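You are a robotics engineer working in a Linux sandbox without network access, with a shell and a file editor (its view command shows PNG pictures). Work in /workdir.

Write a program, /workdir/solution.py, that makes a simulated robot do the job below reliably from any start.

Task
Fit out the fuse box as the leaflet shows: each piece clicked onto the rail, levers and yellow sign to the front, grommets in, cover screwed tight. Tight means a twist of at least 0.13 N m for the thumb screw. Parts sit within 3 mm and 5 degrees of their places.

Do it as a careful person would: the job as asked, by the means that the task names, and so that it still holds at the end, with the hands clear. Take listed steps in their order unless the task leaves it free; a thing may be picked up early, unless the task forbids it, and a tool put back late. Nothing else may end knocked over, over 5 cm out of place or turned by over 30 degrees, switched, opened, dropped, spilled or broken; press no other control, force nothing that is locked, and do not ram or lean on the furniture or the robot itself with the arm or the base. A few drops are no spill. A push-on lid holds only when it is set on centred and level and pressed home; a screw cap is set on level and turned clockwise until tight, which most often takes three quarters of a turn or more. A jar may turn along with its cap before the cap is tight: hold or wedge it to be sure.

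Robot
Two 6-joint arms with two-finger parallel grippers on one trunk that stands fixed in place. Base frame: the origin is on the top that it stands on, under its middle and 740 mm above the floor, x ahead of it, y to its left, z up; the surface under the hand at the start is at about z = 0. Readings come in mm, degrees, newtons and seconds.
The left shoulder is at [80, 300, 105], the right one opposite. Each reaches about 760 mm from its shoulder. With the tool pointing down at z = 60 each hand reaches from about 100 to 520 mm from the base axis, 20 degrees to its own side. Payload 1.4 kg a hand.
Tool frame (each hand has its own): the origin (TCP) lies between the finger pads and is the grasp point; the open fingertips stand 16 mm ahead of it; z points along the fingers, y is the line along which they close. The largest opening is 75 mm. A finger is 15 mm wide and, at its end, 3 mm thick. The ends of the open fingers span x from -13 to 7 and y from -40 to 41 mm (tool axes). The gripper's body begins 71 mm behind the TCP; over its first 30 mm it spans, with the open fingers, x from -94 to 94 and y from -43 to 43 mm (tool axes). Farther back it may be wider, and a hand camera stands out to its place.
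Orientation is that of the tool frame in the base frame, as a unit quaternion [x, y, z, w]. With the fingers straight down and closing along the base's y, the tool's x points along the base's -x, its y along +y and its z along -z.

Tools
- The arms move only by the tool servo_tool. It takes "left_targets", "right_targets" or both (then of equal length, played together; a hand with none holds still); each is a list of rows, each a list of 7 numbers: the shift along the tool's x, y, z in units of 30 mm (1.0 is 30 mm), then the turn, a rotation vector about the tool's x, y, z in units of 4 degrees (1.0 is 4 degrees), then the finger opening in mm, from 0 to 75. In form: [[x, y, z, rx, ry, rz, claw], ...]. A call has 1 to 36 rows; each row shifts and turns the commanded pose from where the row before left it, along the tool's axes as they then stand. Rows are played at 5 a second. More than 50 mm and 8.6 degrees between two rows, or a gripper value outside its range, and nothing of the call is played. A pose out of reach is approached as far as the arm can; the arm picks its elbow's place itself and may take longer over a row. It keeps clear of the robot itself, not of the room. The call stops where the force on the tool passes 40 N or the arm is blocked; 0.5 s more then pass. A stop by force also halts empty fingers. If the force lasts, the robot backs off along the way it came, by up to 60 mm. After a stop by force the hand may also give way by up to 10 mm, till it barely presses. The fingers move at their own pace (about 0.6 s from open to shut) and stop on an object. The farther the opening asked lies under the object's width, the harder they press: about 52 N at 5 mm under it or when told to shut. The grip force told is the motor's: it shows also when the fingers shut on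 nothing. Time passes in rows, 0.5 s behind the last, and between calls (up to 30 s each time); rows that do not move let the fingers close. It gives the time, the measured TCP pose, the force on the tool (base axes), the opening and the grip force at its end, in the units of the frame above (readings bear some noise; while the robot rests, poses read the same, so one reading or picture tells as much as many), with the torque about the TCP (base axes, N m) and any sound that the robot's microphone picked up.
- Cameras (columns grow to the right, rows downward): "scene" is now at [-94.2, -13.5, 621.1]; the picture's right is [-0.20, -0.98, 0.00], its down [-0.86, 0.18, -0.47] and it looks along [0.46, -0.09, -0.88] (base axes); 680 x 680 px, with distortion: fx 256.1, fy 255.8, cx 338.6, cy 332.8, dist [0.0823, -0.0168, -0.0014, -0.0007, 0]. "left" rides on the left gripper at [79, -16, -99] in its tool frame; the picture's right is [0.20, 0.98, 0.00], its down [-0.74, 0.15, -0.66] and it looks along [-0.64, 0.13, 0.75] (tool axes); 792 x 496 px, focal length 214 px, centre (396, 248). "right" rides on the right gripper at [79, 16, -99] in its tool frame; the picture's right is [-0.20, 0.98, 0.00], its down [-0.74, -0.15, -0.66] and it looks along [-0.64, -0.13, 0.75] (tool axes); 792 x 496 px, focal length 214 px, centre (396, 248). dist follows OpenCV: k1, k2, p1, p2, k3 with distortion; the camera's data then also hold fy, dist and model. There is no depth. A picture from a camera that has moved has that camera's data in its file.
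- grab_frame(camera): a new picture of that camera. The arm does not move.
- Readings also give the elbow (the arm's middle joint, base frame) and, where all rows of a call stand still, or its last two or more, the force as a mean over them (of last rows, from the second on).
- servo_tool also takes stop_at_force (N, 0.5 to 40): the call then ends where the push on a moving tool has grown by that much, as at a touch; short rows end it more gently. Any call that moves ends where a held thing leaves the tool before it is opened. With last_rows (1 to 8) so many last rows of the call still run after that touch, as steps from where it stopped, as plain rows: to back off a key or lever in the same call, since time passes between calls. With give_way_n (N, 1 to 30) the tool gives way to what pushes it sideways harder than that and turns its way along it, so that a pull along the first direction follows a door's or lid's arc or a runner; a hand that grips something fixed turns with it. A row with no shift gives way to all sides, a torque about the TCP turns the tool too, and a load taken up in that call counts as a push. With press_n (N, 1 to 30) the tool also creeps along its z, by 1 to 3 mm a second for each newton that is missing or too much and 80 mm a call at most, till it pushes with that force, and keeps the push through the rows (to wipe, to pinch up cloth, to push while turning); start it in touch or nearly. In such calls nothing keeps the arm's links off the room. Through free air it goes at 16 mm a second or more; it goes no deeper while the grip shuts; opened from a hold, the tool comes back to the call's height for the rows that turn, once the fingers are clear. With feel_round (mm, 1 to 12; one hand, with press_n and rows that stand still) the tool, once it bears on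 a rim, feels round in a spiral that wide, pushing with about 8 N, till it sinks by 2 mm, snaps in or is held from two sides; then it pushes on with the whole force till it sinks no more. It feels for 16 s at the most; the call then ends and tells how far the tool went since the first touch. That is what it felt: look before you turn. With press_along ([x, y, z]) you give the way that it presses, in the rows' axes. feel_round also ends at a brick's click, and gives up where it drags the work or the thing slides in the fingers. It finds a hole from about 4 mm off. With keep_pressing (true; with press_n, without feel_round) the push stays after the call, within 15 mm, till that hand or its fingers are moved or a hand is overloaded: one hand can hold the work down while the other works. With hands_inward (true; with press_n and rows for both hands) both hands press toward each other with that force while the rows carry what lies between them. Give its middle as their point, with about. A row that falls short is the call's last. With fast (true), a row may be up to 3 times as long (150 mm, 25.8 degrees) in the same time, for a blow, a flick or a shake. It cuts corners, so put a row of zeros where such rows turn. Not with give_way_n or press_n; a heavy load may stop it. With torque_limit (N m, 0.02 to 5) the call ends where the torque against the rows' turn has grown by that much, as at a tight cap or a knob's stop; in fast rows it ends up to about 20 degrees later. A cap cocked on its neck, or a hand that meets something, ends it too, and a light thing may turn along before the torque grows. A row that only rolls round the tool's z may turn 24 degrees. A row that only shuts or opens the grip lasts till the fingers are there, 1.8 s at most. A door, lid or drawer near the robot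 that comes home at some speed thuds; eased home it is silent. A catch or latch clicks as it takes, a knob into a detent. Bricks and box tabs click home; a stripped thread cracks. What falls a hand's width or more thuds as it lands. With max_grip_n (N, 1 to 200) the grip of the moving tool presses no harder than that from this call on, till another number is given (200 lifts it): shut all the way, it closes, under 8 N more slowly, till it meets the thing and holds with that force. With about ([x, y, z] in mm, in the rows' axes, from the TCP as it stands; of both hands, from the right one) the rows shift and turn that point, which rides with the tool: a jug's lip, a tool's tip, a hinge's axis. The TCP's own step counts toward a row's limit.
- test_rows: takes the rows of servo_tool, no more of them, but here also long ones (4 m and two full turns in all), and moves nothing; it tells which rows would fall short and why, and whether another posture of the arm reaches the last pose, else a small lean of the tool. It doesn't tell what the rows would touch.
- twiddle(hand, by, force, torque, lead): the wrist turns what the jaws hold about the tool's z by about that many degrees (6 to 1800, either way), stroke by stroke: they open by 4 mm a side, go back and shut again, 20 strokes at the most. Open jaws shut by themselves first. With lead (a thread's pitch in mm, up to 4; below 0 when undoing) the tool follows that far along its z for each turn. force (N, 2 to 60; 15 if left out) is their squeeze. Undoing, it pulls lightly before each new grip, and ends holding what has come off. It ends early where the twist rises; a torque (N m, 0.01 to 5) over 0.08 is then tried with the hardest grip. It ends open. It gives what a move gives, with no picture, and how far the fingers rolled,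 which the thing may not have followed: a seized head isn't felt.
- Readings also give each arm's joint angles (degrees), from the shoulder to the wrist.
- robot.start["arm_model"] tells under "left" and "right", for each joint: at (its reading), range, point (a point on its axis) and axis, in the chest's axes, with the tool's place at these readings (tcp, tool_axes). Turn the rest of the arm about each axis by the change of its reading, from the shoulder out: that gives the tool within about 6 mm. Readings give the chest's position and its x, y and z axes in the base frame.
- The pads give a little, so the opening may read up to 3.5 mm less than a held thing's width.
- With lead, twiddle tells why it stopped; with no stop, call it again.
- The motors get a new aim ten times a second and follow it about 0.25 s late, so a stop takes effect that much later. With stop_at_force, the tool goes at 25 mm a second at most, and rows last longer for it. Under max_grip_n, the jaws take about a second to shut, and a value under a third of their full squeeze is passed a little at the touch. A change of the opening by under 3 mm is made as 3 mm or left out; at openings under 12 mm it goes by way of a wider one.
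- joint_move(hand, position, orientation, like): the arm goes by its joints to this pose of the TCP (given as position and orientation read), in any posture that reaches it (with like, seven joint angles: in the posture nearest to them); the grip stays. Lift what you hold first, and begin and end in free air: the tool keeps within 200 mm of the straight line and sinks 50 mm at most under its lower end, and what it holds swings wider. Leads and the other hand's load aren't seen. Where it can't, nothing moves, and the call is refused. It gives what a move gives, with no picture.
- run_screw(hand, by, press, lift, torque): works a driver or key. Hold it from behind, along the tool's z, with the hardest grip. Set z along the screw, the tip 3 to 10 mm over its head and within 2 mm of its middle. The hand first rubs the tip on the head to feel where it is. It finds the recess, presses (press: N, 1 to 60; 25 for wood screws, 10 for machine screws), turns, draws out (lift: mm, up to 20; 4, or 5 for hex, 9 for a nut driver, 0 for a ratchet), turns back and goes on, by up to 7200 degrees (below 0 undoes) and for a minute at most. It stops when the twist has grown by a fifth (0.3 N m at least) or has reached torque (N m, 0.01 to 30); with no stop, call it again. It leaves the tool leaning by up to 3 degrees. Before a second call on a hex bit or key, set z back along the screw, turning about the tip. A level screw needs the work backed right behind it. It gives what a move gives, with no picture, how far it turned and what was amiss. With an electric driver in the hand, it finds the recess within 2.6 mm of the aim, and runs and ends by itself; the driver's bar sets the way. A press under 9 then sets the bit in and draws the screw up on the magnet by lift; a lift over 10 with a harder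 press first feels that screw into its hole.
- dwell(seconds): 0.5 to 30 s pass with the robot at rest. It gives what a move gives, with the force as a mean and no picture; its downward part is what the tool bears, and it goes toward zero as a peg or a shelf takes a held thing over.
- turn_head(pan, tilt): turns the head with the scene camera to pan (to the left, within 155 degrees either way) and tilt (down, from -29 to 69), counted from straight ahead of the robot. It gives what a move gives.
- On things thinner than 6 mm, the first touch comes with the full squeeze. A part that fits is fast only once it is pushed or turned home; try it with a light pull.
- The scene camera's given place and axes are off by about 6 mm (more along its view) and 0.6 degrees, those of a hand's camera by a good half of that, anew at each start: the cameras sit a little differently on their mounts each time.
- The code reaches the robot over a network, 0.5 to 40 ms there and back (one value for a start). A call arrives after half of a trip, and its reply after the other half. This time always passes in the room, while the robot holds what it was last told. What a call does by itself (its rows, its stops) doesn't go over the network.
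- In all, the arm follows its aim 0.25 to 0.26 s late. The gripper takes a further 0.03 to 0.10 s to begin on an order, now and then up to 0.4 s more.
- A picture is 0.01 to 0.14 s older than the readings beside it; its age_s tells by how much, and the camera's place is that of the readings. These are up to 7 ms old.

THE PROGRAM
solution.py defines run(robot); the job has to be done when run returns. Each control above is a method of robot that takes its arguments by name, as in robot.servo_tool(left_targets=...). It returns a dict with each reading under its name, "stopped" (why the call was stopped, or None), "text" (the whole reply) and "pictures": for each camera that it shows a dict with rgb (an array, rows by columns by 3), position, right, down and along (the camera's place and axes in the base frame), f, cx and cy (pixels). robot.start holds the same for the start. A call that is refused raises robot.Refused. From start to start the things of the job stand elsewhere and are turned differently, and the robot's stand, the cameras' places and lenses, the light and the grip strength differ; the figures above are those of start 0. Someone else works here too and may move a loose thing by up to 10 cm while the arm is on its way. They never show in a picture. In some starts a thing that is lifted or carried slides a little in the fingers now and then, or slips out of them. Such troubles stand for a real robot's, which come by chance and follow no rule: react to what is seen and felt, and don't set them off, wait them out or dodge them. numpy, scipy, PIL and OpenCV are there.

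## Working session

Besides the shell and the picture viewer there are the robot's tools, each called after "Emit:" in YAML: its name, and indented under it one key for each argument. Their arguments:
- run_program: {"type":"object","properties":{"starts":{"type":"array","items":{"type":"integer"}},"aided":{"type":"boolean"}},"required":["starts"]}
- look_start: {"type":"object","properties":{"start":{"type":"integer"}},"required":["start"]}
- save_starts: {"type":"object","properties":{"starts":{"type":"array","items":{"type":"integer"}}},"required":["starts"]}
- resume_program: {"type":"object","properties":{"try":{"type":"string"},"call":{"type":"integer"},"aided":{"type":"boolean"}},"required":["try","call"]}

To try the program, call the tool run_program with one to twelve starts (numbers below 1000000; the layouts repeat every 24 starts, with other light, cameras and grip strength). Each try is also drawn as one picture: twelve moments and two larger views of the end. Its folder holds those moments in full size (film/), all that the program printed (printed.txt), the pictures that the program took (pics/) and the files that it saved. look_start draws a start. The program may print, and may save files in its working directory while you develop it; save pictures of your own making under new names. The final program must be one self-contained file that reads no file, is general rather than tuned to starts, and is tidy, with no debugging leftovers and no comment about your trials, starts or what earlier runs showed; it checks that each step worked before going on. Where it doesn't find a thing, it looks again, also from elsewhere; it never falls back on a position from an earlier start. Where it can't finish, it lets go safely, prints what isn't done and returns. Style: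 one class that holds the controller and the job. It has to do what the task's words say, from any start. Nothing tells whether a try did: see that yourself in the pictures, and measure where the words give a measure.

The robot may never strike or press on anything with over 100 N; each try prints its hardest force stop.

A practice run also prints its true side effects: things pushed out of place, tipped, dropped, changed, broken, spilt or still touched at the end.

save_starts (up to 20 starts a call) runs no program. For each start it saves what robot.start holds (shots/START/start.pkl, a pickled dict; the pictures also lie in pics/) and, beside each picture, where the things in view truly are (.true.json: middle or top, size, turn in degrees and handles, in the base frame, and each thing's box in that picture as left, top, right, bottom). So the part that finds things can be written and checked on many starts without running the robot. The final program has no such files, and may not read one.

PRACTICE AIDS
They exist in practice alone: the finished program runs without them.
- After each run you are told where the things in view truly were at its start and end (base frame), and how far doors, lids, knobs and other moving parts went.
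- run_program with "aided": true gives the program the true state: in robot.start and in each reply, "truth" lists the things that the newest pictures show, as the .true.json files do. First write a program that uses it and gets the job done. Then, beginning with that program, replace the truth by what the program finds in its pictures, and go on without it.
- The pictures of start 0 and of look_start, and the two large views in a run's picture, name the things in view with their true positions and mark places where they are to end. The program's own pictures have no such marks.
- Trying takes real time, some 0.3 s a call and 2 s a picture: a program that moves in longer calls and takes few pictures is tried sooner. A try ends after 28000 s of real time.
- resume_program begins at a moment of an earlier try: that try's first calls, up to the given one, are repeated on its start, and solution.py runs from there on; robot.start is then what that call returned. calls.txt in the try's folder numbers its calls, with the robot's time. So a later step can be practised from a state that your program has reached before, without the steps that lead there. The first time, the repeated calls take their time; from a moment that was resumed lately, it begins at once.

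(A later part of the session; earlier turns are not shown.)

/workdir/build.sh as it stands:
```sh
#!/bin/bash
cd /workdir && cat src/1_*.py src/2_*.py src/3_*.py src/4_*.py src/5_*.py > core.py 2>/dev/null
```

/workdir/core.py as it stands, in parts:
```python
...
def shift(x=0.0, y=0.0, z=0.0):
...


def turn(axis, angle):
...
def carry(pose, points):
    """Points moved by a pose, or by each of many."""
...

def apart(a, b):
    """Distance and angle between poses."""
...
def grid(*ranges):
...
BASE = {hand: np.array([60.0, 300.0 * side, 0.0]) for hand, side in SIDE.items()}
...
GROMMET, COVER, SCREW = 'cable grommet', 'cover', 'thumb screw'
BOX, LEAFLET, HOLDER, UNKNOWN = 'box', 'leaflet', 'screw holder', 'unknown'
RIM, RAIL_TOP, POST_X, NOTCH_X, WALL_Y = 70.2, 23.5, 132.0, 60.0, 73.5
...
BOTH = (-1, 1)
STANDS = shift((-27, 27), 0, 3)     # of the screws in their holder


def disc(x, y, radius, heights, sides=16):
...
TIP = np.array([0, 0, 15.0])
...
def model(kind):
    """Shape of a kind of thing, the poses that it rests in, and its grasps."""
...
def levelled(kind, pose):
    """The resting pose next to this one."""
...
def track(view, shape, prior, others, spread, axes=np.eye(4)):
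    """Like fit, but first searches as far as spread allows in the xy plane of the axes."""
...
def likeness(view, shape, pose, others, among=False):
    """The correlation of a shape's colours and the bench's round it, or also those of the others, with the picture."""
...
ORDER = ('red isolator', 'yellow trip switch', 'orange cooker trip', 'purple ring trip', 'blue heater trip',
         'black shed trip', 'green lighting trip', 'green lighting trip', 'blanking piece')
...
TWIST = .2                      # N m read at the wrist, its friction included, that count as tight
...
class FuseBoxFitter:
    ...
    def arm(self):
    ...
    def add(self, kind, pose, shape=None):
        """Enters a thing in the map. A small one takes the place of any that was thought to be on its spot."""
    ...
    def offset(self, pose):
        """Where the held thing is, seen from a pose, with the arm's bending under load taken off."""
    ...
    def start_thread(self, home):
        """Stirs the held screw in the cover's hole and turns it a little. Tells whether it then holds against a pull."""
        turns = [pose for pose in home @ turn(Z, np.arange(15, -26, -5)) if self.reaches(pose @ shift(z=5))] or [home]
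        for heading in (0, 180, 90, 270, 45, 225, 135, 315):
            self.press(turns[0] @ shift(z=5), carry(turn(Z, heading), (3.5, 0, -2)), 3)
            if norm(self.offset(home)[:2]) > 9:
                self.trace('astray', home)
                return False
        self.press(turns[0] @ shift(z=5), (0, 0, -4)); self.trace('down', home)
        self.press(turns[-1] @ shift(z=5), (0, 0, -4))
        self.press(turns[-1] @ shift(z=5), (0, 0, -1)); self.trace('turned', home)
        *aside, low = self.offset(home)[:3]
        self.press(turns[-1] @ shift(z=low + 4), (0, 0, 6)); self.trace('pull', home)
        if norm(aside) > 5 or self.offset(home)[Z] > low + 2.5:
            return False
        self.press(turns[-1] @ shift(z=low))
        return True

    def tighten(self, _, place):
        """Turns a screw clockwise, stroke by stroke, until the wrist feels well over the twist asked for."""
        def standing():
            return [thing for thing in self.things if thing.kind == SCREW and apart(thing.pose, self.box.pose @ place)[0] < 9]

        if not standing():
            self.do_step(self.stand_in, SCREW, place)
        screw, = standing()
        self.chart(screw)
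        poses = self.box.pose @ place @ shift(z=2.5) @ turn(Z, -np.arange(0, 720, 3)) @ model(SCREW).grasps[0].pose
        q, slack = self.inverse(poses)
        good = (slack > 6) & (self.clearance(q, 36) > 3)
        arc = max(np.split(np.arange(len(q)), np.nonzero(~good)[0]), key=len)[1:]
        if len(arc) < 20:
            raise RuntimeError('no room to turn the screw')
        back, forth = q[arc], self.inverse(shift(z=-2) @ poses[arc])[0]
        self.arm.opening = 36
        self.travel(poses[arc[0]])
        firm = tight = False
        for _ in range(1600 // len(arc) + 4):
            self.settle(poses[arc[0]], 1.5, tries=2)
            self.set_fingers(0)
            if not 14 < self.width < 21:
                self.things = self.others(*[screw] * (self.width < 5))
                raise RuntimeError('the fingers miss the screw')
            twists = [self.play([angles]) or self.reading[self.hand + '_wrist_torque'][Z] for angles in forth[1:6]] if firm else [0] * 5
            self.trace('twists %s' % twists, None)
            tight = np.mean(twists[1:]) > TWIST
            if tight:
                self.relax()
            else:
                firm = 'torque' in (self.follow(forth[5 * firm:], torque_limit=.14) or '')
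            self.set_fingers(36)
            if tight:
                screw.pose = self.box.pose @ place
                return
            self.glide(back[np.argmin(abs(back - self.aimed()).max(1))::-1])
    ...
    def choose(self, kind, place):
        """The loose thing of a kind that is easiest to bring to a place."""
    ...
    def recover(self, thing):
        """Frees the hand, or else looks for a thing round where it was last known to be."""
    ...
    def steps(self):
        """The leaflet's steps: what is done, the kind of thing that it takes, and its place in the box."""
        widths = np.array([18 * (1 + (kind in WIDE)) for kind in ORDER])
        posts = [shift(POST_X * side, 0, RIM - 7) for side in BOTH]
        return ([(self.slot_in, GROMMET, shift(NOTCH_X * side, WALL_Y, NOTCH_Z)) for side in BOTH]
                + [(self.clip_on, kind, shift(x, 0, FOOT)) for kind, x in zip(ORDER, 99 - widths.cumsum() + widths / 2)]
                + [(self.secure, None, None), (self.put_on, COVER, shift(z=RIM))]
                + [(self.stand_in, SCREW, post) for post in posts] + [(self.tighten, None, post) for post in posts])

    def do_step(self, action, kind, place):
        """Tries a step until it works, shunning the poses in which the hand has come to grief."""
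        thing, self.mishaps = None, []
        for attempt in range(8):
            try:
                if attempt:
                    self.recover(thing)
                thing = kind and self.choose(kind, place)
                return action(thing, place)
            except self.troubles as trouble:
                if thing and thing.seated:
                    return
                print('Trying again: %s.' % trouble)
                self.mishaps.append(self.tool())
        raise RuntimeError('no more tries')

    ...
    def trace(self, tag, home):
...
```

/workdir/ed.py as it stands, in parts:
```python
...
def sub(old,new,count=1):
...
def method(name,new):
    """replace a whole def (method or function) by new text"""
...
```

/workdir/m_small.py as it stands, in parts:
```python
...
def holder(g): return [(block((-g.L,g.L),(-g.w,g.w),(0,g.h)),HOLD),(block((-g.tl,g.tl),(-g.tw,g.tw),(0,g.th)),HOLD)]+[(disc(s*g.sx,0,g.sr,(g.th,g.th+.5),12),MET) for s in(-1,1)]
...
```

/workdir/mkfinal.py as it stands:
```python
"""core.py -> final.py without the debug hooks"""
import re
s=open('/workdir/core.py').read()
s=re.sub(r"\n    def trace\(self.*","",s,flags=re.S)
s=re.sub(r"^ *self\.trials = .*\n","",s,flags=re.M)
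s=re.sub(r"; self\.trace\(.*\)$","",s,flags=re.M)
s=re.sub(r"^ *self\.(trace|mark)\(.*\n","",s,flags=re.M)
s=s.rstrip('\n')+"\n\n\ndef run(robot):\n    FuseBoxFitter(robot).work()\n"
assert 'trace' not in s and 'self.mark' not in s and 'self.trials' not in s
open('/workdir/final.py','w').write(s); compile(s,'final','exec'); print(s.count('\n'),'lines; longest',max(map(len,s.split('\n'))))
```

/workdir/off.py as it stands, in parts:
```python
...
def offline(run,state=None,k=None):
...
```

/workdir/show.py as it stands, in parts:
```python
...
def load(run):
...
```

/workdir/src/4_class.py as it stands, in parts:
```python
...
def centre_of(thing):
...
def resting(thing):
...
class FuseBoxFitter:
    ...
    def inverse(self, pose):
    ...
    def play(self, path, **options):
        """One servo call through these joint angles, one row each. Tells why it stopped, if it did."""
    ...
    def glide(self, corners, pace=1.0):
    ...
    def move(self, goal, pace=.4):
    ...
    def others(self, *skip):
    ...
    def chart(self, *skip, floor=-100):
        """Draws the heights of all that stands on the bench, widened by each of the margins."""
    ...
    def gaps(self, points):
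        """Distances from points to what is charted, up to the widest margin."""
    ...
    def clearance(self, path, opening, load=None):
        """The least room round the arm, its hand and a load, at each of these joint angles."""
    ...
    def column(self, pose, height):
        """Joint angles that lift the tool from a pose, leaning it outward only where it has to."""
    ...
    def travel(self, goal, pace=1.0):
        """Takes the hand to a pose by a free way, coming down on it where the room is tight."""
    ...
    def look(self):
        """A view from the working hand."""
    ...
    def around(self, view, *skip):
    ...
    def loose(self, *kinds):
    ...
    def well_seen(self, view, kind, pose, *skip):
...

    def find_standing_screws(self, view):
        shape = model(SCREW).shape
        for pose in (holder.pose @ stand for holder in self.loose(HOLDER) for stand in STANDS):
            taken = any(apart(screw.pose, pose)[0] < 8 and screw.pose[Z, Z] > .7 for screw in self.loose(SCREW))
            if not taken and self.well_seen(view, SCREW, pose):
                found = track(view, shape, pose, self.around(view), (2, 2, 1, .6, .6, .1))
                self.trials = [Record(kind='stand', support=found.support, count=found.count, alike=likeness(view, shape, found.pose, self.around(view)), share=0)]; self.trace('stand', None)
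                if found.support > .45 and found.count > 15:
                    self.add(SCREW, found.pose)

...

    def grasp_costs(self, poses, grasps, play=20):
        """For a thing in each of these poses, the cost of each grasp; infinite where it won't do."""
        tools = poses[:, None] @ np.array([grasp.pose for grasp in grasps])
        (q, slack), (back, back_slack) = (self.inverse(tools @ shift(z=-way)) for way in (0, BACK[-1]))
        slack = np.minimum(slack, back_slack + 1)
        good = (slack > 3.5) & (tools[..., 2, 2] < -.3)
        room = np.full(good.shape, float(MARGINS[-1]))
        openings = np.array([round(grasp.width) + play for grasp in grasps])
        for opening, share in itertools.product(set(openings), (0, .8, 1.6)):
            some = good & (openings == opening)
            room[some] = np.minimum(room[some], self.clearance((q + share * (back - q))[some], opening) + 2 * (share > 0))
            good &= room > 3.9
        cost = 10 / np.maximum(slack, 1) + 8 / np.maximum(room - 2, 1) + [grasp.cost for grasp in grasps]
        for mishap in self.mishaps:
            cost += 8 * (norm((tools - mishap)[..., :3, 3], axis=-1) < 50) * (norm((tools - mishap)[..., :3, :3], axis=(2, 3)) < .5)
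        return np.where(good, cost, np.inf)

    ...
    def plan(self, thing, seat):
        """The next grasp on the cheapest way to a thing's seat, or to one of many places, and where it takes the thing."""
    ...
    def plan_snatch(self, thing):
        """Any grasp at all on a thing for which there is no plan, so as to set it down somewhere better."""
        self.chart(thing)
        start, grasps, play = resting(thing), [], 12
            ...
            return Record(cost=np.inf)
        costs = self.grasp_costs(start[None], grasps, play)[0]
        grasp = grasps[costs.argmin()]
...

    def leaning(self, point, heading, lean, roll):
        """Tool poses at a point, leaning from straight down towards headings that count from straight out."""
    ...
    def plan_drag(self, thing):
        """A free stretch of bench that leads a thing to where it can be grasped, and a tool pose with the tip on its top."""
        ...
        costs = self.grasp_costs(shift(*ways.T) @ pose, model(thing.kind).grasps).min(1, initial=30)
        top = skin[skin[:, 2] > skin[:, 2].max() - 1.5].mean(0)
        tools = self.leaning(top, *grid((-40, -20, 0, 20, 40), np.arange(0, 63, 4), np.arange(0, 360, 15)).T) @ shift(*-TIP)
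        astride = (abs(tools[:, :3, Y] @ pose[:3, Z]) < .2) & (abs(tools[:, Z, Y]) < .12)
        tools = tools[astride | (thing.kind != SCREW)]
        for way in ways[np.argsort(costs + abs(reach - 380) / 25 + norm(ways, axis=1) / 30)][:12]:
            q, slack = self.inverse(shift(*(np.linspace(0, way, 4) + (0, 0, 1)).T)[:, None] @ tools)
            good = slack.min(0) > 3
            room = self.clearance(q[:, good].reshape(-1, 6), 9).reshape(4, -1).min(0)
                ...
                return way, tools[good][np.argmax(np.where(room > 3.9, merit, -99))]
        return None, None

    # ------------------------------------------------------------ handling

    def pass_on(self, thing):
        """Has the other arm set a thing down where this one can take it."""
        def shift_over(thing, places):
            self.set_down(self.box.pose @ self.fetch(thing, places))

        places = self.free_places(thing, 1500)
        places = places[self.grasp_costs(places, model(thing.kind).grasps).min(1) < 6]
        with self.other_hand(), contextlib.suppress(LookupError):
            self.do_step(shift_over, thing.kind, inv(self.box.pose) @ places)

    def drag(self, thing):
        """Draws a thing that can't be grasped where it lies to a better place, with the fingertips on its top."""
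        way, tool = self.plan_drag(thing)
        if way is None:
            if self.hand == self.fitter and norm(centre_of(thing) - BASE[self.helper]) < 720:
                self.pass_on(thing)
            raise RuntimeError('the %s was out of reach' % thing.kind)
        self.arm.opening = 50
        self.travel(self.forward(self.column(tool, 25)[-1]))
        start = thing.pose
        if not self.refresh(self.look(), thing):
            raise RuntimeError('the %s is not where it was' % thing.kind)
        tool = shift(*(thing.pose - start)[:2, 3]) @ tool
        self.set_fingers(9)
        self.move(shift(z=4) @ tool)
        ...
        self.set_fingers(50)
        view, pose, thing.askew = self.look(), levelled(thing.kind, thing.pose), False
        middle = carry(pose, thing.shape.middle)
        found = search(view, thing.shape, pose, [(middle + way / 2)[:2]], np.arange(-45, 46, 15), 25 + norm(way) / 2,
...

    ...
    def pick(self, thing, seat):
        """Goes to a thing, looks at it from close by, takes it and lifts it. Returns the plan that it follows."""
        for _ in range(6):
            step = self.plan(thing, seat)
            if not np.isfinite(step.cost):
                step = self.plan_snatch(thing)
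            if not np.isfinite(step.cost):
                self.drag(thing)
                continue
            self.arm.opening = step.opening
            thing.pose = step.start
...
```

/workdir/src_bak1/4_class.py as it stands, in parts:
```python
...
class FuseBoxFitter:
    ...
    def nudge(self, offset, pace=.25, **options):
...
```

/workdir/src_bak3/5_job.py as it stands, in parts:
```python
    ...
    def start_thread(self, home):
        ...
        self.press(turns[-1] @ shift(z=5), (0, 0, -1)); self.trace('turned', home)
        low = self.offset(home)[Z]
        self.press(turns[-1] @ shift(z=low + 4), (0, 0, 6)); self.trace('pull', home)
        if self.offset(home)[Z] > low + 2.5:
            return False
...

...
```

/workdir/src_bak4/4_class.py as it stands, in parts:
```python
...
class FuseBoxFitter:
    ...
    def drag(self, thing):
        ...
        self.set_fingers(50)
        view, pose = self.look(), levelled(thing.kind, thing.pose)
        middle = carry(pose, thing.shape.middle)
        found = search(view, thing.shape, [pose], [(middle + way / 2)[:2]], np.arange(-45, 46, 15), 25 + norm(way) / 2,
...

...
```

```bash
cd /workdir && cat > e2.py <<'EOF'
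from ed import *
sub("STANDS = shift((-27, 27), 0, 3)     # of the screws in their holder\n",
    "STANDS = shift((-27, 27), 0, 3)                  # of the screws in their holder\nPOSTS = shift((-POST_X, POST_X), 0, RIM - 7)     # of the screws in the box\n")
sub("        posts = [shift(POST_X * side, 0, RIM - 7) for side in BOTH]\n","")
sub("for post in posts] + [(self.tighten, None, post) for post in posts])","for post in POSTS] + [(self.tighten, None, post) for post in POSTS])")
method('find_standing_screws','''
    def fitted(self, kind, place):
        return [thing for thing in self.things
                if thing.kind == kind and thing.seated and apart(thing.pose, self.box.pose @ place)[0] < 9]

    def find_standing_screws(self, view):
        """Looks for screws in their holder and, once the cover is on, in the box's posts."""
        stands = [(pose, False) for holder in self.loose(HOLDER) for pose in holder.pose @ STANDS]
        if self.fitted(COVER, shift(z=RIM)):
            stands += [(pose, True) for pose in self.box.pose @ POSTS @ shift(z=4)]
        for pose, seated in stands:
            taken = any(thing.kind == SCREW and apart(thing.pose, pose)[0] < 8 and thing.pose[Z, Z] > .7
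                        for thing in self.others(self.held))
            if not taken and self.well_seen(view, SCREW, pose):
                found = track(view, model(SCREW).shape, pose, self.around(view), (2, 2, 1, .6, .6, .1))
                self.trials = [Record(kind='stand', support=found.support, count=found.count, alike=likeness(view, model(SCREW).shape, found.pose, self.around(view)), share=0)]; self.trace('stand', None)
                if found.support > .45 and found.count > 15:
                    self.add(SCREW, found.pose).seated = seated
''')
sub('''        def standing():
            return [thing for thing in self.things if thing.kind == SCREW and apart(thing.pose, self.box.pose @ place)[0] < 9]

        if not standing():
            self.do_step(self.stand_in, SCREW, place)
        screw, = standing()
''','''        self.do_step(self.stand_in, SCREW, place)
        screw, = self.fitted(SCREW, place)
''')
sub('''                if attempt:
                    self.recover(thing)
                thing = kind and self.choose(kind, place)
                return action(thing, place)
            except self.troubles as trouble:
                if thing and thing.seated:
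                    return
''','''                if attempt:
                    self.recover(thing)
                if kind and place.ndim == 2 and self.fitted(kind, place):
                    return
                thing = kind and self.choose(kind, place)
                return action(thing, place)
            except self.troubles as trouble:
''')
sub('''        *aside, low = self.offset(home)[:3]
''','''        low = self.offset(home)[Z]
''')
sub("if norm(aside) > 5 or self.offset(home)[Z] > low + 2.5:","if self.offset(home)[Z] > low + 2.5:")
sub("1600 // len(arc)","2400 // len(arc)")
sub("                self.things = self.others(*[screw] * (self.width < 5))\n","                self.things, self.lost = self.others(*[screw] * (self.width < 5)), centre_of(screw)\n")
sub('''            twists = [self.play([angles]) or self.reading[self.hand + '_wrist_torque'][Z] for angles in forth[1:6]] if firm else [0] * 5
            self.trace('twists %s' % twists, None)
            tight = np.mean(twists[1:]) > TWIST
''','''            tight = firm and self.twist_along(forth[1:6]) > TWIST
''')
sub('''    def tighten(self, _, place):''','''    def twist_along(self, path):
        """The twist that the wrist feels in slow steps through these joint angles, once the slack is taken up."""
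        twists = []
        for angles in path:
            self.play([angles])
            twists.append(self.reading[self.hand + '_wrist_torque'][Z])
        self.trace('twists %s' % twists, None)
        return np.mean(twists[1:])

    def tighten(self, _, place):''')
sub("        firm = tight = False\n","        firm = False\n")
# relaxed snatch
sub("def grasp_costs(self, poses, grasps, play=20):","def grasp_costs(self, poses, grasps, play=20, need=3.9):")
sub("good &= room > 3.9","good &= room > need")
sub("costs = self.grasp_costs(start[None], grasps, play)[0]","costs = self.grasp_costs(start[None], grasps, play, .5 if thing.askew else 3.9)[0]")
# drag from a nearer point
sub('''        top = skin[skin[:, 2] > skin[:, 2].max() - 1.5].mean(0)
        tools = self.leaning(top, *grid((-40, -20, 0, 20, 40), np.arange(0, 63, 4), np.arange(0, 360, 15)).T) @ shift(*-TIP)
        astride = (abs(tools[:, :3, Y] @ pose[:3, Z]) < .2) & (abs(tools[:, Z, Y]) < .12)
        tools = tools[astride | (thing.kind != SCREW)]
''','''        top = skin[skin[:, 2] > skin[:, 2].max() - 1.5]
        spots = [top.mean(0), .35 * top.mean(0) + .65 * top[norm(top - BASE[self.hand], axis=1).argmin()]]
        bearings = grid((-40, -20, 0, 20, 40), np.arange(0, 45, 4), np.arange(0, 360, 15)).T
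        tools = self.leaning(spots[int(norm(middle - BASE[self.hand]) > 635)], *bearings) @ shift(*-TIP)
        astride = (abs(tools[:, :3, Y] @ pose[:3, Z]) < .2) & (abs(tools[:, Z, Y]) < .12)
        tools = tools[astride | (thing.kind != SCREW)]
''')
sub('''        return None, None

    # ------------------------------------------------------------ handling
''','''        return None, None

    def plan_nudge(self, thing):
        """A way to push a thing, towards easy reach if it can be, and a tool pose with the tip beside it."""
        skin = carry(resting(thing), model(thing.kind).skin)
        middle, low, high = skin.mean(0), skin[:, Z].min(), skin[:, Z].max()
        course, back, aside, height, *bearings = self.random.uniform(
            (0, 15, -25, low + 7, -40, 0, 0), (360, 65, 25, high - 4, 40, 66, 360), (30000, 7)).T
        ways = carry(turn(Z, course), (45, 0, 0))
        tips = (turn(Z, course) @ shift(-back, aside, height - middle[Z]))[:, :3, 3]
        tools = shift(*tips.T) @ self.leaning(middle, *bearings) @ shift(*-TIP)
        q, slack = self.inverse(shift(*ways.T[:, None] * np.linspace(0, 1, 4)[:, None]) @ tools)
        good = np.nonzero(slack.min(0) > 3)[0][:3000]
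        if len(good):
            self.chart()
            good = good[(self.clearance(q[0, good], 9) > 5) & (self.clearance(q[1, good], 9) < 0)]
        if len(good):
            self.chart(thing)
            good = good[self.clearance(q[:, good].reshape(-1, 6), 9).reshape(4, -1).min(0) > 3.9]
        if not len(good):
            raise RuntimeError('the %s is out of reach' % thing.kind)
        blocked = (self.gaps(skin + .6 * ways[good, None]) < -2).mean(1)
        reach = norm(middle + ways[good] - BASE[self.hand], axis=1)
        best = good[np.argmin(20 * blocked + abs(reach - 380) / 15 + self.random.uniform(0, 2, len(good)))]
        return ways[best], tools[best]

    # ------------------------------------------------------------ handling
''')
sub('''    def drag(self, thing):''','''    def nudge(self, thing):
        """Pushes a thing that can't be grasped or drawn, so that it comes to lie differently and is to be found anew."""
        way, tool = self.plan_nudge(thing)
        self.arm.opening = 9
        self.travel(tool)
        self.move(shift(*way) @ tool, .15); self.trace('dragged', None)
        self.glide(self.column(self.tool(), 45), .3)
        raise RuntimeError('the %s had to be pushed' % thing.kind)

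    def drag(self, thing):''')
sub('''            if self.hand == self.fitter and norm(centre_of(thing) - BASE[self.helper]) < 720:
                self.pass_on(thing)
            raise RuntimeError('the %s was out of reach' % thing.kind)
''','''            if self.hand == self.helper or norm(centre_of(thing) - BASE[self.helper]) > 720:
                return self.nudge(thing)
            self.pass_on(thing)
            raise RuntimeError('the %s was out of reach' % thing.kind)
''')
sub("        view, pose, thing.askew = self.look(), levelled(thing.kind, thing.pose), False\n","        view, pose = self.look(), levelled(thing.kind, thing.pose)\n")
sub('''        for _ in range(6):
            step = self.plan(thing, seat)
            if not np.isfinite(step.cost):
                step = self.plan_snatch(thing)
            if not np.isfinite(step.cost):
                self.drag(thing)
                continue
''','''        shifts = iter([self.drag] * 3 * (not thing.askew))
        for _ in range(6):
            step = self.plan(thing, seat)
            if not np.isfinite(step.cost):
                step = self.plan_snatch(thing)
            if not np.isfinite(step.cost):
                next(shifts, self.nudge)(thing)
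                continue
''')
EOF
python e2.py && ./build.sh && cat > t_nudge.py <<'EOF'
from off import *
s=offline('60:94','s9'); s.fitter=s.hand; s.lost=None; s.surveying=False
b=s.loose('blanking piece')[0]; print(centre_of(b),norm(centre_of(b)-BASE['left']))
t=time.time(); w,T=s.plan_drag(b); print('drag',w,None if T is None else (carry(T,TIP),np.degrees(np.arccos(-T[2,2]))),time.time()-t)
for k in range(3):
    t=time.time()
    try: w,T=s.plan_nudge(b); print('nudge',w,carry(T,TIP)-centre_of(b),np.degrees(np.arccos(-T[2,2])),time.time()-t)
    except RuntimeError as e: print(e)
s=offline('60:84','s2'); s.fitter=s.hand; s.lost=None
m=pickle.load(open('runs/060_start84/log/047.pkl','rb'))
s.things=[]
for kd,p,seated in m['things']:
    t=Record(kind=kd,pose=p,shape=model(kd).shape,seated=seated,askew=False,facing=5.,edges=200); s.things.append(t)
    if kd==BOX: s.box=t
y=s.loose(ORDER[1])[0]; y.askew=True; print(centre_of(y))
p=s.plan_snatch(y); print('snatch',p.cost,p.grasp.lean,p.grasp.width)
for k in range(3):
    t=time.time(); w,T=s.plan_nudge(y); print('nudge',w,carry(T,TIP)-centre_of(y),np.degrees(np.arccos(-T[2,2])),time.time()-t)
EOF
python t_nudge.py
```

```text
[349.6 896.6   9.7] 663.246202763801
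drag [ -65.  -112.6    0. ] (array([351.1, 864.6,  17.4]), np.float64(40.000000000000014)) 0.25731945037841797
nudge [ 13.4 -43.    0. ] [-45.3  40.6  -0.1] 47.168884302250895 1.1801273822784424
nudge [-41.1 -18.3   0. ] [52.6 -1.5  2.3] 44.625905367092535 1.1561305522918701
nudge [ 17.2 -41.6   0. ] [-49.9  40.6   3.2] 43.56526026621205 1.2946853637695312
[198.7 341.1  56.7]
snatch inf 12 45
nudge [11.3 43.6  0. ] [ 10.5 -63.8  21.2] 8.734636303480656 1.235903024673462
nudge [11.5 43.5  0. ] [  6.8 -65.9  -1.7] 8.36007016607946 1.1657989025115967
nudge [ 2.3 44.9  0. ] [ 24.3 -65.6   5. ] 4.842001439133476 0.7161164283752441
```

```bash
cd /workdir && cat > e2.py <<'EOF'
from ed import *
sub('''            except self.troubles as trouble:
                print('Trying again''','''            except self.troubles as trouble:
                if thing and thing.seated:
                    return
                print('Trying again''')
EOF
python e2.py && ./build.sh && python mkfinal.py && cat > lint.py <<'EOF'
import ast,re,collections,builtins
s=open('final.py').read(); t=ast.parse(s)
words=collections.Counter(re.findall(r'[A-Za-z_]\w*',s))
for n in ast.walk(t):
    if isinstance(n,(ast.FunctionDef,ast.ClassDef)) and words[n.name]<2: print('unused def',n.name)
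    if isinstance(n,ast.Name) and isinstance(n.ctx,ast.Store) and words[n.id]<2: print('unused name',n.id,n.lineno)
    if isinstance(n,ast.Attribute) and isinstance(n.ctx,ast.Store) and words[n.attr]<2: print('unused attr',n.attr,n.lineno)
    if isinstance(n,ast.FunctionDef):
        st={x.id for x in ast.walk(n) if isinstance(x,ast.Name) and isinstance(x.ctx,ast.Store)}|{a.arg for a in n.args.args}
        ld={x.id for x in ast.walk(n) if isinstance(x,ast.Name) and isinstance(x.ctx,ast.Load)}
        u=st-ld-{'_','self'}
        if u: print('unused local',n.name,u)
allstore={x.id for x in ast.walk(t) if isinstance(x,ast.Name) and isinstance(x.ctx,ast.Store)}|{a.arg for x in ast.walk(t) if isinstance(x,ast.arguments) for a in x.args+x.kwonlyargs+[y for y in (x.vararg,x.kwarg) if y]}|{x.name for x in ast.walk(t) if isinstance(x,(ast.FunctionDef,ast.ClassDef,ast.ExceptHandler))}|{(a.asname or a.name) for x in ast.walk(t) if isinstance(x,(ast.Import,ast.ImportFrom)) for a in x.names}
print('undefined',{x.id for x in ast.walk(t) if isinstance(x,ast.Name)}-allstore-set(dir(builtins)))
cls=[n for n in t.body if isinstance(n,ast.ClassDef)][0]
have={n.name for n in cls.body if isinstance(n,ast.FunctionDef)}|{x.attr for x in ast.walk(cls) if isinstance(x,ast.Attribute) and isinstance(x.ctx,ast.Store)}
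print('undefined attrs',{x.attr for x in ast.walk(cls) if isinstance(x,ast.Attribute) and isinstance(x.value,ast.Name) and x.value.id=='self'}-have)
for i,l in enumerate(s.split('\n'),1):
    if len(l)>120: print(i,len(l),l.strip())
EOF
python lint.py
```

```text
2345 lines; longest 132
unused def run
unused def __init__
undefined set()
undefined attrs set()
324 122 + [(grid((-12.5, 12.5), (-3, 3), (3, 26.2)), (.06, .06, .06)), (decal((-12.4, 12.4), (-2, 2), 26.2), rubber)])
387 122 grasps.append(Record(pose=pose, held=pose, width=width, lean=lean, cost=cost + 150 / area[i, k], seats=False))
413 121 return grasps + pinches(turn(Z, 90), 2 * half, (-22.5, 22.5, 40, NOSE), [], (-50, -35, -18, 0, 18, 35, 50), cost=1.0)
503 128 MIRRORED = ((-.7, -.35, .1, .6), (.27, .44, .48, .62))      # how steeply a mirrored ray rises, and the brightness that it meets
963 125 """Makes the commanded pose known, as it drifts over many rows, by a joint move to where the arm is. For free air."""
996 121 """Follows straight lines in joint space from the present aim, gently at ends and bends. Tells why it stopped."""
1126 122 (limbs[..., 2] - 45 - np.maximum(self.bulky[cell[..., 0], cell[..., 1]], 0)).min(1)], 0))
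1256 124 standing = np.vstack([*BASE.values()] + [carry(thing.pose, grid((-230, 230), (0,), (0,))) for thing in self.things])
1260 124 fars, along = np.arange(least, max(least, reach[k]) + 21, 5), np.linspace(-reach[k - 1], reach[(k + 1) % 4], 60)
1300 122 found = search(view, shape, np.eye(4), (x, y) + grid(BOTH, BOTH) * 60, yaw + np.array([-3, 0, 3]), 70, others)
1301 124 fits += [track(view, foot, pose, others, (10, 10, 4, .6, .6, 3)) for pose in found.pose @ shift(y=(-40, 0, 40))]
1344 125 across = sum(sample(slope.mean(2), pixels) * normal for slope, normal in zip(slopes(view, 1.5), edges.normals.T))
1411 125 chosen.append(q[np.argmax(np.min([norm((q - other) * (1, 1, 1, 1.5, 1.5, .5), axis=1) for other in chosen], 0))])
1438 125 thing.pose = max(fits, key=lambda found: found.support + max(likeness(view, shape, found.pose, others), .3)).pose
1516 130 good = [trial for trial in trials if trial.count > 25 and trial.share > .3 and trial.support > ENOUGH.get(trial.kind, .62)
1523 121 return plain_to_see(view.pose[:3, 3], skin).all() and in_sight(view, skin, self.around(view, *skip)).mean() > .85
1655 124 return np.c_[np.reshape(places, (-1, 3))[:, :2], self.heights[around[..., 0], around[..., 1], 0].min(1, initial=99)]
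1658 123 """How well the second best of some views bears out a thing in a pose; not at all where there is no room for it."""
1767 122 room[some] = np.minimum(room[some], self.clearance((q + share * (back - q))[some], opening) + 2 * (share > 0))
1771 132 cost += 8 * (norm((tools - mishap)[..., :3, 3], axis=-1) < 50) * (norm((tools - mishap)[..., :3, :3], axis=(2, 3)) < .5)
1786 123 """The next grasp on the cheapest way to a thing's seat, or to one of many places, and where it takes the thing."""
1821 124 slant = Rotation.align_vectors(np.eye(3)[axis] * np.sign(tool[axis, Y]), tool[:3, Y])[0].as_rotvec(degrees=True)
1848 125 """A free stretch of bench that leads a thing to where it can be grasped, and a tool pose with the tip on its top."""
1909 121 """Pushes a thing that can't be grasped or drawn, so that it comes to lie differently and is to be found anew."""
1976 123 if way < 8 and angle < 12 and self.inverse(goal)[1] > 1 and not self.disturbed(view, thing.pose[:3, 3], thing):
2193 121 """Stirs the held screw in the cover's hole and turns it a little. Tells whether it then holds against a pull."""
```

```bash
cd /workdir && sed -n 378,580p src/4_class.py; sed -n 60,173p src/1_geometry.py
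```

```text
        return bodies

    def look_round(self, pans=(-55, 0, 55)):
        """Views from the head, to both sides and ahead; or the one view of a scene camera that does not turn."""
        views, turns = [], 'head pan, tilt' in self.robot.start
        for pan in pans if turns else pans[:1]:
            if turns:
                self.reading = self.robot.turn_head(pan=pan, tilt=55)
            picture = self.robot.grab_frame(camera='scene')['pictures']['scene']
            views.append(make_view(picture, camera_pose(picture)))
            views[-1].own = self.robot_bodies()
        return views

    @staticmethod
    def level_colours(views):
        """Points at the bench's height, and how their colours in each view differ from the bench's round the mast."""
        xs, ys = (np.arange(low, low + CELL * size, 8) for low, size in zip(CHART_CORNER, CHART_SIZE))
        points = grid(xs, ys, (0,))
        colours = np.full((len(views), len(points), 3), np.nan)
        for view, row in zip(views, colours):
            seen = in_sight(view, points, view.own, 5)
            row[seen] = colours_at(view, points[seen])
            row -= np.nanmedian(row[norm(points - (60, 0, 0), axis=1) < 170], 0)
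        return points, colours.mean(2), np.ptp(colours, axis=2)

    def find_bench(self, views):
        """Finds the bench as a rectangle of one colour round the mast."""
        points, light, tint = self.level_colours(views)
        plain = ((light > -.7) & (light < .45) & (tint < .09)).any(0)
        votes = np.where(plain, 1, np.where(np.isnan(light).all(0), -.02, -.5))
        self.bench = max((rectangle(points, votes, angle) for angle in range(90)), key=lambda found: found.votes)

    def find_walls(self, views):
        """Moves the bench's sides to the clearest edges beyond what stands on it, and finds the walls there."""
        points, _, tint = self.level_colours(views)
        standing = np.vstack([*BASE.values()] + [carry(thing.pose, grid((-230, 230), (0,), (0,))) for thing in self.things])
        for k in range(4):
            side, reach = self.bench.pose @ turn(Z, 90 * k), self.bench.reach
            least = max(60, round(carry(inv(side), standing)[:, X].max()))
            fars, along = np.arange(least, max(least, reach[k]) + 21, 5), np.linspace(-reach[k - 1], reach[(k + 1) % 4], 60)
            steps = [self.step_across(views, carry(side, grid((far - 12, far + 12), along, (0,)))) for far in fars]
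            reach[k] = fars[np.argmax(steps)] if max(steps) > .17 else max(least, reach[k])
            out, sideways, _ = carry(inv(side), points).T
            beyond = tint[:, (abs(out - reach[k] - 95) < 65) & (sideways > along[0]) & (sideways < along[-1])]
            if (beyond < .25).sum() > max(40, 3 * (beyond > .25).sum()):
                self.walls.append(carry(side, grid(reach[k] + (10, 400), along[[0, -1]] + (-300, 300), (0, 999))))

    @staticmethod
    def step_across(views, points):
        """The usual difference in colour between the first and the second half of some points."""
        steps = [np.zeros(10)]
        for view in views:
            seen = in_sight(view, points, view.own).reshape(2, -1).all(0)
            inner, outer = (colours_at(view, row[seen]) for row in points.reshape(2, -1, 3))
            steps.append(norm(outer - inner, axis=1))
        return np.minimum(np.concatenate(steps), .3).mean()

    def on_bench(self, points, inset=0.0):
        local = carry(inv(self.bench.pose), points)[..., :2]
        return (np.concatenate([local, -local], -1) < self.bench.reach - inset).all(-1)

    def bench_points(self, step, height=0.0):
        xs, ys = (np.arange(step / 2 - self.bench.reach[k + 2], self.bench.reach[k], step) for k in (X, Y))
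        return carry(self.bench.pose, grid(xs, ys, (height,)))

    def find_large(self, views, kind, places, yaws):
        """Searches the head's views for the box or the leaflet, round each of some places.

        The last fit goes by the low edges alone, which a slight error in the camera's tilt shifts the least.
        """
        shape, fits = model(kind).shape, []
        low = shape.points[:, Z] < TALLEST
        foot = Record(**{**vars(shape), 'points': shape.points[low], 'along': shape.along[low]})
        for place in places:
            around = place + grid(*[np.arange(-160, 161, 40)] * 2, (40,))
            view = max(views, key=lambda view: in_sight(view, around, view.own).sum()
                       - norm(project(view, place) - view.centre) / 100)
            others = self.around(view)
            x, y, *_, yaw = to_vector(search(view, shape, np.eye(4), [place[:2]], yaws, 120, others).pose)
            found = search(view, shape, np.eye(4), (x, y) + grid(BOTH, BOTH) * 60, yaw + np.array([-3, 0, 3]), 70, others)
            fits += [track(view, foot, pose, others, (10, 10, 4, .6, .6, 3)) for pose in found.pose @ shift(y=(-40, 0, 40))]
        return max(fits, key=lambda result: result.count * result.support)

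    def find_box(self, views):
        """Finds the box where its brown plate and brass rail show, and the leaflet behind it. Tells whether it did."""
        points, warm = self.bench_points(10, 20), 0
        for view in views:
            seen, tint = in_sight(view, points, view.own), np.full(len(points), np.nan)
            tint[seen] = colours_at(view, points[seen]) @ (1, 0, -1)
            warm = warm | (tint > np.nanmedian(np.r_[tint, 0]) + .3)
        points = points[(warm > 0) & self.on_bench(points, 60) & within(points, np.array([*BASE.values()]), 520)]
        self.things, places = [], []
        while len(points) and len(places) < 3:
            near = densest(points, 110)
            places.append(points[near].mean(0) * (1, 1, 0))
            points = np.delete(points, near, 0)
        box = self.find_large(views, BOX, places, np.arange(0, 180, 6)) if places else None
        if box is None or box.support < .35:
            return False
        pose = levelled(BOX, box.pose)
        self.box = self.add(BOX, pose @ MIRROR[int(pose[:3, Y] @ pose[:3, 3] < 0)])
        leaflet = self.find_large(views, LEAFLET, carry(self.box.pose, grid((-150, 50), (250,), (0,))),
                                  to_vector(self.box.pose)[5] + np.arange(-16, 17, 4))
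        self.add(LEAFLET, levelled(LEAFLET, leaflet.pose))
        return leaflet.support > .3

    def around(self, view, *skip):
        return view.own + [(thing.shape, thing.pose) for thing in self.others(*skip) if thing.kind != UNKNOWN]

    def find_fingers(self):
        """Finds how the hand's camera really sits, from where it sees the fingers."""
        arm, views = self.arm, []
        for opening in (30, 75):
            self.set_fingers(opening)
            view = self.look()
            view.pose = shift(z=1000) @ arm.given_mount
            views.append((view, solid(finger_parts(self.hand, self.width), 2),
                          solid(palm_parts(self.hand, self.width), 50)))
        home, steps = shift(z=1000), np.arange(-10, 10.1, 1.25)
        offsets, merit = grid(steps, steps, steps), 0
        for view, fingers, palm in views:
            edges = outline(view, fingers, home, [(palm, home)], 2)
            pixels = project(view, carry(home, edges.points) + offsets[:, None])
            across = sum(sample(slope.mean(2), pixels) * normal for slope, normal in zip(slopes(view, 1.5), edges.normals.T))
            merit = merit + np.clip(across * np.sign(edges.contrast.sum(1)), 0, .5).sum(1)
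        start = home @ shift(*offsets[merit.argmax()])
        fits = [fit(view, fingers, home, [(palm, start)], (8, 8, 8, .2, .2, .2), start=start, reaches=(3, 2, 2))
                for view, fingers, palm in views]
        offset = np.linalg.solve(sum(found.information for found in fits),
                                 sum(found.information @ to_vector(inv(home) @ found.pose) for found in fits))
        arm.mount = inv(from_vector(offset)) @ arm.given_mount

    def calibrate(self):
        """Fits the joints' zeros, the arm's stand and its flange to all sightings of the box."""
        arm = self.arm
        motors, seen, pivots, weights = (np.array(column) for column in zip(*arm.sightings))
        sagging = motors + sag(self.hand, motors)
        spread = np.r_[[3, 1.2, 1.2, 2, 2, 2], [15, 15, 1.5, .6, 1.2], [1, 1, 1, .3, .4, .3]]

        def unpack(errors):
            return errors[:6], about(BASE[self.hand], from_vector([*errors[6:11], 0])), from_vector(errors[11:])

        def misses(step):
            zero, stand, flange = unpack(arm.errors + step)
            camera = stand @ forward(self.hand, sagging + zero) @ flange @ arm.mount
            miss = to_vector(inv(camera @ seen) @ self.box.pose @ pivots)
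            return np.r_[(weights @ miss[..., None]).ravel(), (arm.errors + step) / spread]

        arm.errors = arm.errors + least_squares(misses, np.zeros(len(spread)), loss='soft_l1', f_scale=1.5,
                                                x_scale=spread, max_nfev=25).x
        arm.zero, arm.stand, arm.flange = unpack(arm.errors)

    def sight_box(self, view, spread=(1.5, 1.5, 1.5, .4, .4, .4)):
        """Where the box is in a view. A good sighting is kept for calibration."""
        found = track(view, self.box.shape, self.box.pose, self.around(view, self.box), spread, self.box.pose)
        if found.support > .4 and found.count > 80:
            data = found.information - np.diag(np.array(spread) ** -2.0) + 1e-6 * np.eye(6)
            doubt = 4 * inv(data) + np.diag([.35, .35, .35, .1, .1, .1]) ** 2
            self.arm.sightings.append((view.motors, inv(view.pose) @ found.pose @ found.pivot, found.pivot,
                                       np.linalg.cholesky(inv(doubt)).T))
        return found

    def vantages(self, points, distance, count=6000):
        """Joint angles from which the hand's camera might see points; with how well it sees each."""
        middle = points.mean(0) - BASE[self.hand]
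        q = self.random.uniform((-55, -45, 35, 0, -55, -110), (55, 70, 150, 84, 55, 110), (count, 6))
        q[:, 0] = np.clip(q[:, 0] + np.degrees(np.arctan2(middle[1], middle[0])), LOWEST[0] + 5, HIGHEST[0] - 5)
        cameras = self.forward(q) @ self.arm.mount
        local = carry(inv(cameras), points)
        u, v = np.moveaxis(local[..., :2] / np.maximum(local[..., 2:], 1), -1, 0)
        free = (abs(u) < 1.4) & (v > -.95) & (v < np.interp(abs(u), (0, .6, 1.2), (-.22, -.2, .5)))
        steep = unit(cameras[:, None, :3, 3] - points)[..., 2]
        far = np.maximum(norm(local, axis=2), 1)
        merit = free * np.clip(steep / .7, 0, 1) * np.minimum(distance / far, np.minimum(far / 165, 1))
        self.chart()
        best = np.argsort(-merit.sum(1))[:1200]
        best = best[self.room(q[best]) >= MARGINS[-1]]
        best = best[self.room(q[best] + (0, 3, 0, 0, 0, 0)) >= MARGINS[-1]]
        return q[best], merit[best]

    def prepare(self, hand):
        """Puts a hand to work; the first time, calibrates it on the box."""
        self.hand = hand
        if self.arm.sightings:
            return
        corners = carry(self.box.pose, grid((-150, 0, 150), (-75, 75), (RIM,)))
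        q, merit = self.vantages(corners, 300, 20000)
        q = q[merit.sum(1) >= min(.8 * merit.sum(1).max(), np.sort(merit.sum(1))[::-1][:150].min())]
        chosen = [q[0]]
        for _ in range(8):
            chosen.append(q[np.argmax(np.min([norm((q - other) * (1, 1, 1, 1.5, 1.5, .5), axis=1) for other in chosen], 0))])
        while chosen:
            goal = chosen.pop(np.argmin([abs(other - self.joints()).max() for other in chosen]))
            self.travel(self.forward(goal))
            if self.arm.mount is self.arm.given_mount:
                self.find_fingers()
            before = len(self.arm.sightings)
            self.sight_box(self.look(), (12, 12, 8, 3, 3, 3) if before < 3 else (5, 5, 4, 1.5, 1.5, 1.5))
            if len(self.arm.sightings) > before:
                self.calibrate()
        if len(self.arm.sightings) < 3:
            raise RuntimeError('the hand camera does not find the box')

    points = np.asarray(points)
    if points.ndim == 1:
        return pose[..., :3, :3] @ points + pose[..., :3, 3]
    return points @ np.swapaxes(pose[..., :3, :3], -1, -2) + pose[..., None, :3, 3]


def apart(a, b):
    """Distance and angle between poses."""
    step = to_vector(inv(a) @ b)
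    return norm(step[..., :3], axis=-1), norm(step[..., 3:], axis=-1)


def about(point, motion):
    return shift(*point) @ motion @ shift(*-np.asarray(point))


def grid(*ranges):
    return np.array(list(itertools.product(*ranges)), float)


def unit(vectors):
    return vectors / np.maximum(norm(vectors, axis=-1, keepdims=True), 1e-9)


def within(points, others, radius):
    """Which points lie near one of the others."""
    return cKDTree(others).query(points)[0] < radius if len(others) else np.zeros(len(points), bool)


def densest(points, radius, weights=None):
    """Marks the points in the fullest ball of this radius."""
    if not len(points):
        return np.zeros(0, bool)
    near = norm(points[::len(points) // 200 + 1, None] - points, axis=2) < radius
    return near[np.argmax(near.sum(1) if weights is None else near @ weights)]


def rectangle(points, votes, angle):
    """The rectangle round the origin, turned by an angle, that holds most votes."""
    steps = np.arange(-1500, 1501, 10)
    total = np.histogram2d(*carry(turn(Z, -angle), points)[:, :2].T, [steps] * 2, weights=votes)[0]
    total, zero = np.pad(total.cumsum(0).cumsum(1), (1, 0)), len(steps) // 2
    ends = [[zero - 10, zero + 10], [zero - 10, zero + 10]]
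    for axis in (X, Y) * 3:
        low, high = ends[1 - axis]
        strip = total.take(high, 1 - axis) - total.take(low, 1 - axis)
        ends[axis] = [zero - strip[zero::-1].argmin(), zero + strip[zero:].argmax()]
    (left, right), (front, back) = steps[ends]
    return Record(pose=turn(Z, angle), reach=np.array([right, back, -left, -front]), votes=np.ptp(strip[ends[Y]]))


# ---------------------------------------------------------------- the arms

SIDE = {'left': 1, 'right': -1}
BASE = {hand: np.array([60.0, 300.0 * side, 0.0]) for hand, side in SIDE.items()}
JOINTS = ((Z, (0, 0, 0), 0), (Y, (20, 0, 105), 0), (Y, (0, 0, 264), -90),
          (Y, (245, 0, 60), -90), (X, (0, 0, -74), 0), (Z, (0, 0, 0), 0))
FLANGE = shift(-44, 0, -166.3) @ turn(Y, 180)
LOWEST = np.array([-140, -75, 24, -88, -88, -118])
HIGHEST = np.array([140, 115, 172, 88, 88, 118])
MASSES = ((1, 1.2, (0, 0, 132)), (2, 1.0, (125, 0, 50)), (3, 0.45, (0, 0, -55)),
          (4, 0.4, (0, 0, -10)), (6, 0.7, (-40, 0, -95)))
SAG = np.array([0, 0.06, 0, 0.52, 1.1, 0])          # degrees per N m, unseen by the motors
STIFFNESS = np.array([1.5, 1.5, 1.5, 0.18, 0.18, 0.18])     # N m per degree


def links(hand, q):
    """The frames of the six joints and of the tool."""
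    q, frame, frames = np.asarray(q, float), shift(*BASE[hand]), []
    for k, (axis, place, rest) in enumerate(JOINTS):
        frame = frame @ shift(*place) @ turn(axis, q[..., k] + rest)
        frames.append(frame)
    return frames + [frame @ FLANGE]


def forward(hand, q):
    return links(hand, q)[-1]


def inverse(hand, pose):
    """Joint angles for tool poses, and the room left to the nearest joint limit."""
    wrist = pose @ inv(FLANGE)
    x, y, z = np.moveaxis(wrist[..., :3, 3] - BASE[hand], -1, 0)
    swing = np.arctan2(y, x)
    rest = turn(Z, -np.degrees(swing)) @ wrist
    pitch = np.arctan2(rest[..., 0, 2], rest[..., 2, 2])
    out, up = np.hypot(x, y) + 74 * np.sin(pitch) - 20, z + 74 * np.cos(pitch) - 105
    upper, fore = 264, np.hypot(245, 60)
    bend = np.arccos(np.clip((out ** 2 + up ** 2 - upper ** 2 - fore ** 2) / (2 * upper * fore), -1, 1))
    shoulder = np.arctan2(out, up) - np.arctan2(fore * np.sin(bend), upper + fore * np.cos(bend))
    elbow = bend + np.arctan2(60, 245)
    q = np.degrees(np.stack([swing, shoulder, elbow, pitch + np.pi - shoulder - elbow,
                             np.arcsin(np.clip(-rest[..., 1, 2], -1, 1)),
                             np.arctan2(rest[..., 1, 0], rest[..., 1, 1])], -1))
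    q = (q + 180) % 360 - 180
    return q, np.minimum(q - LOWEST, HIGHEST - q).min(-1)


def leg(start, goal):
    """Joint angles along a straight line in joint space."""
    return np.linspace(start, goal, int(abs(goal - start).max()) + 2)


def joint_torques(frames, point, force):
    return np.stack([(np.cross(point - frame[..., :3, 3], force) * frame[..., :3, axis]).sum(-1)
                     for frame, (axis, _, _) in zip(frames, JOINTS)], -1) / 1000


def sag(hand, q):
    frames = links(hand, q)
    return SAG * sum(joint_torques(frames, carry(frames[link], place), (0, 0, -9.81 * mass))
                     * (np.arange(6) <= link) for link, mass, place in MASSES)
```

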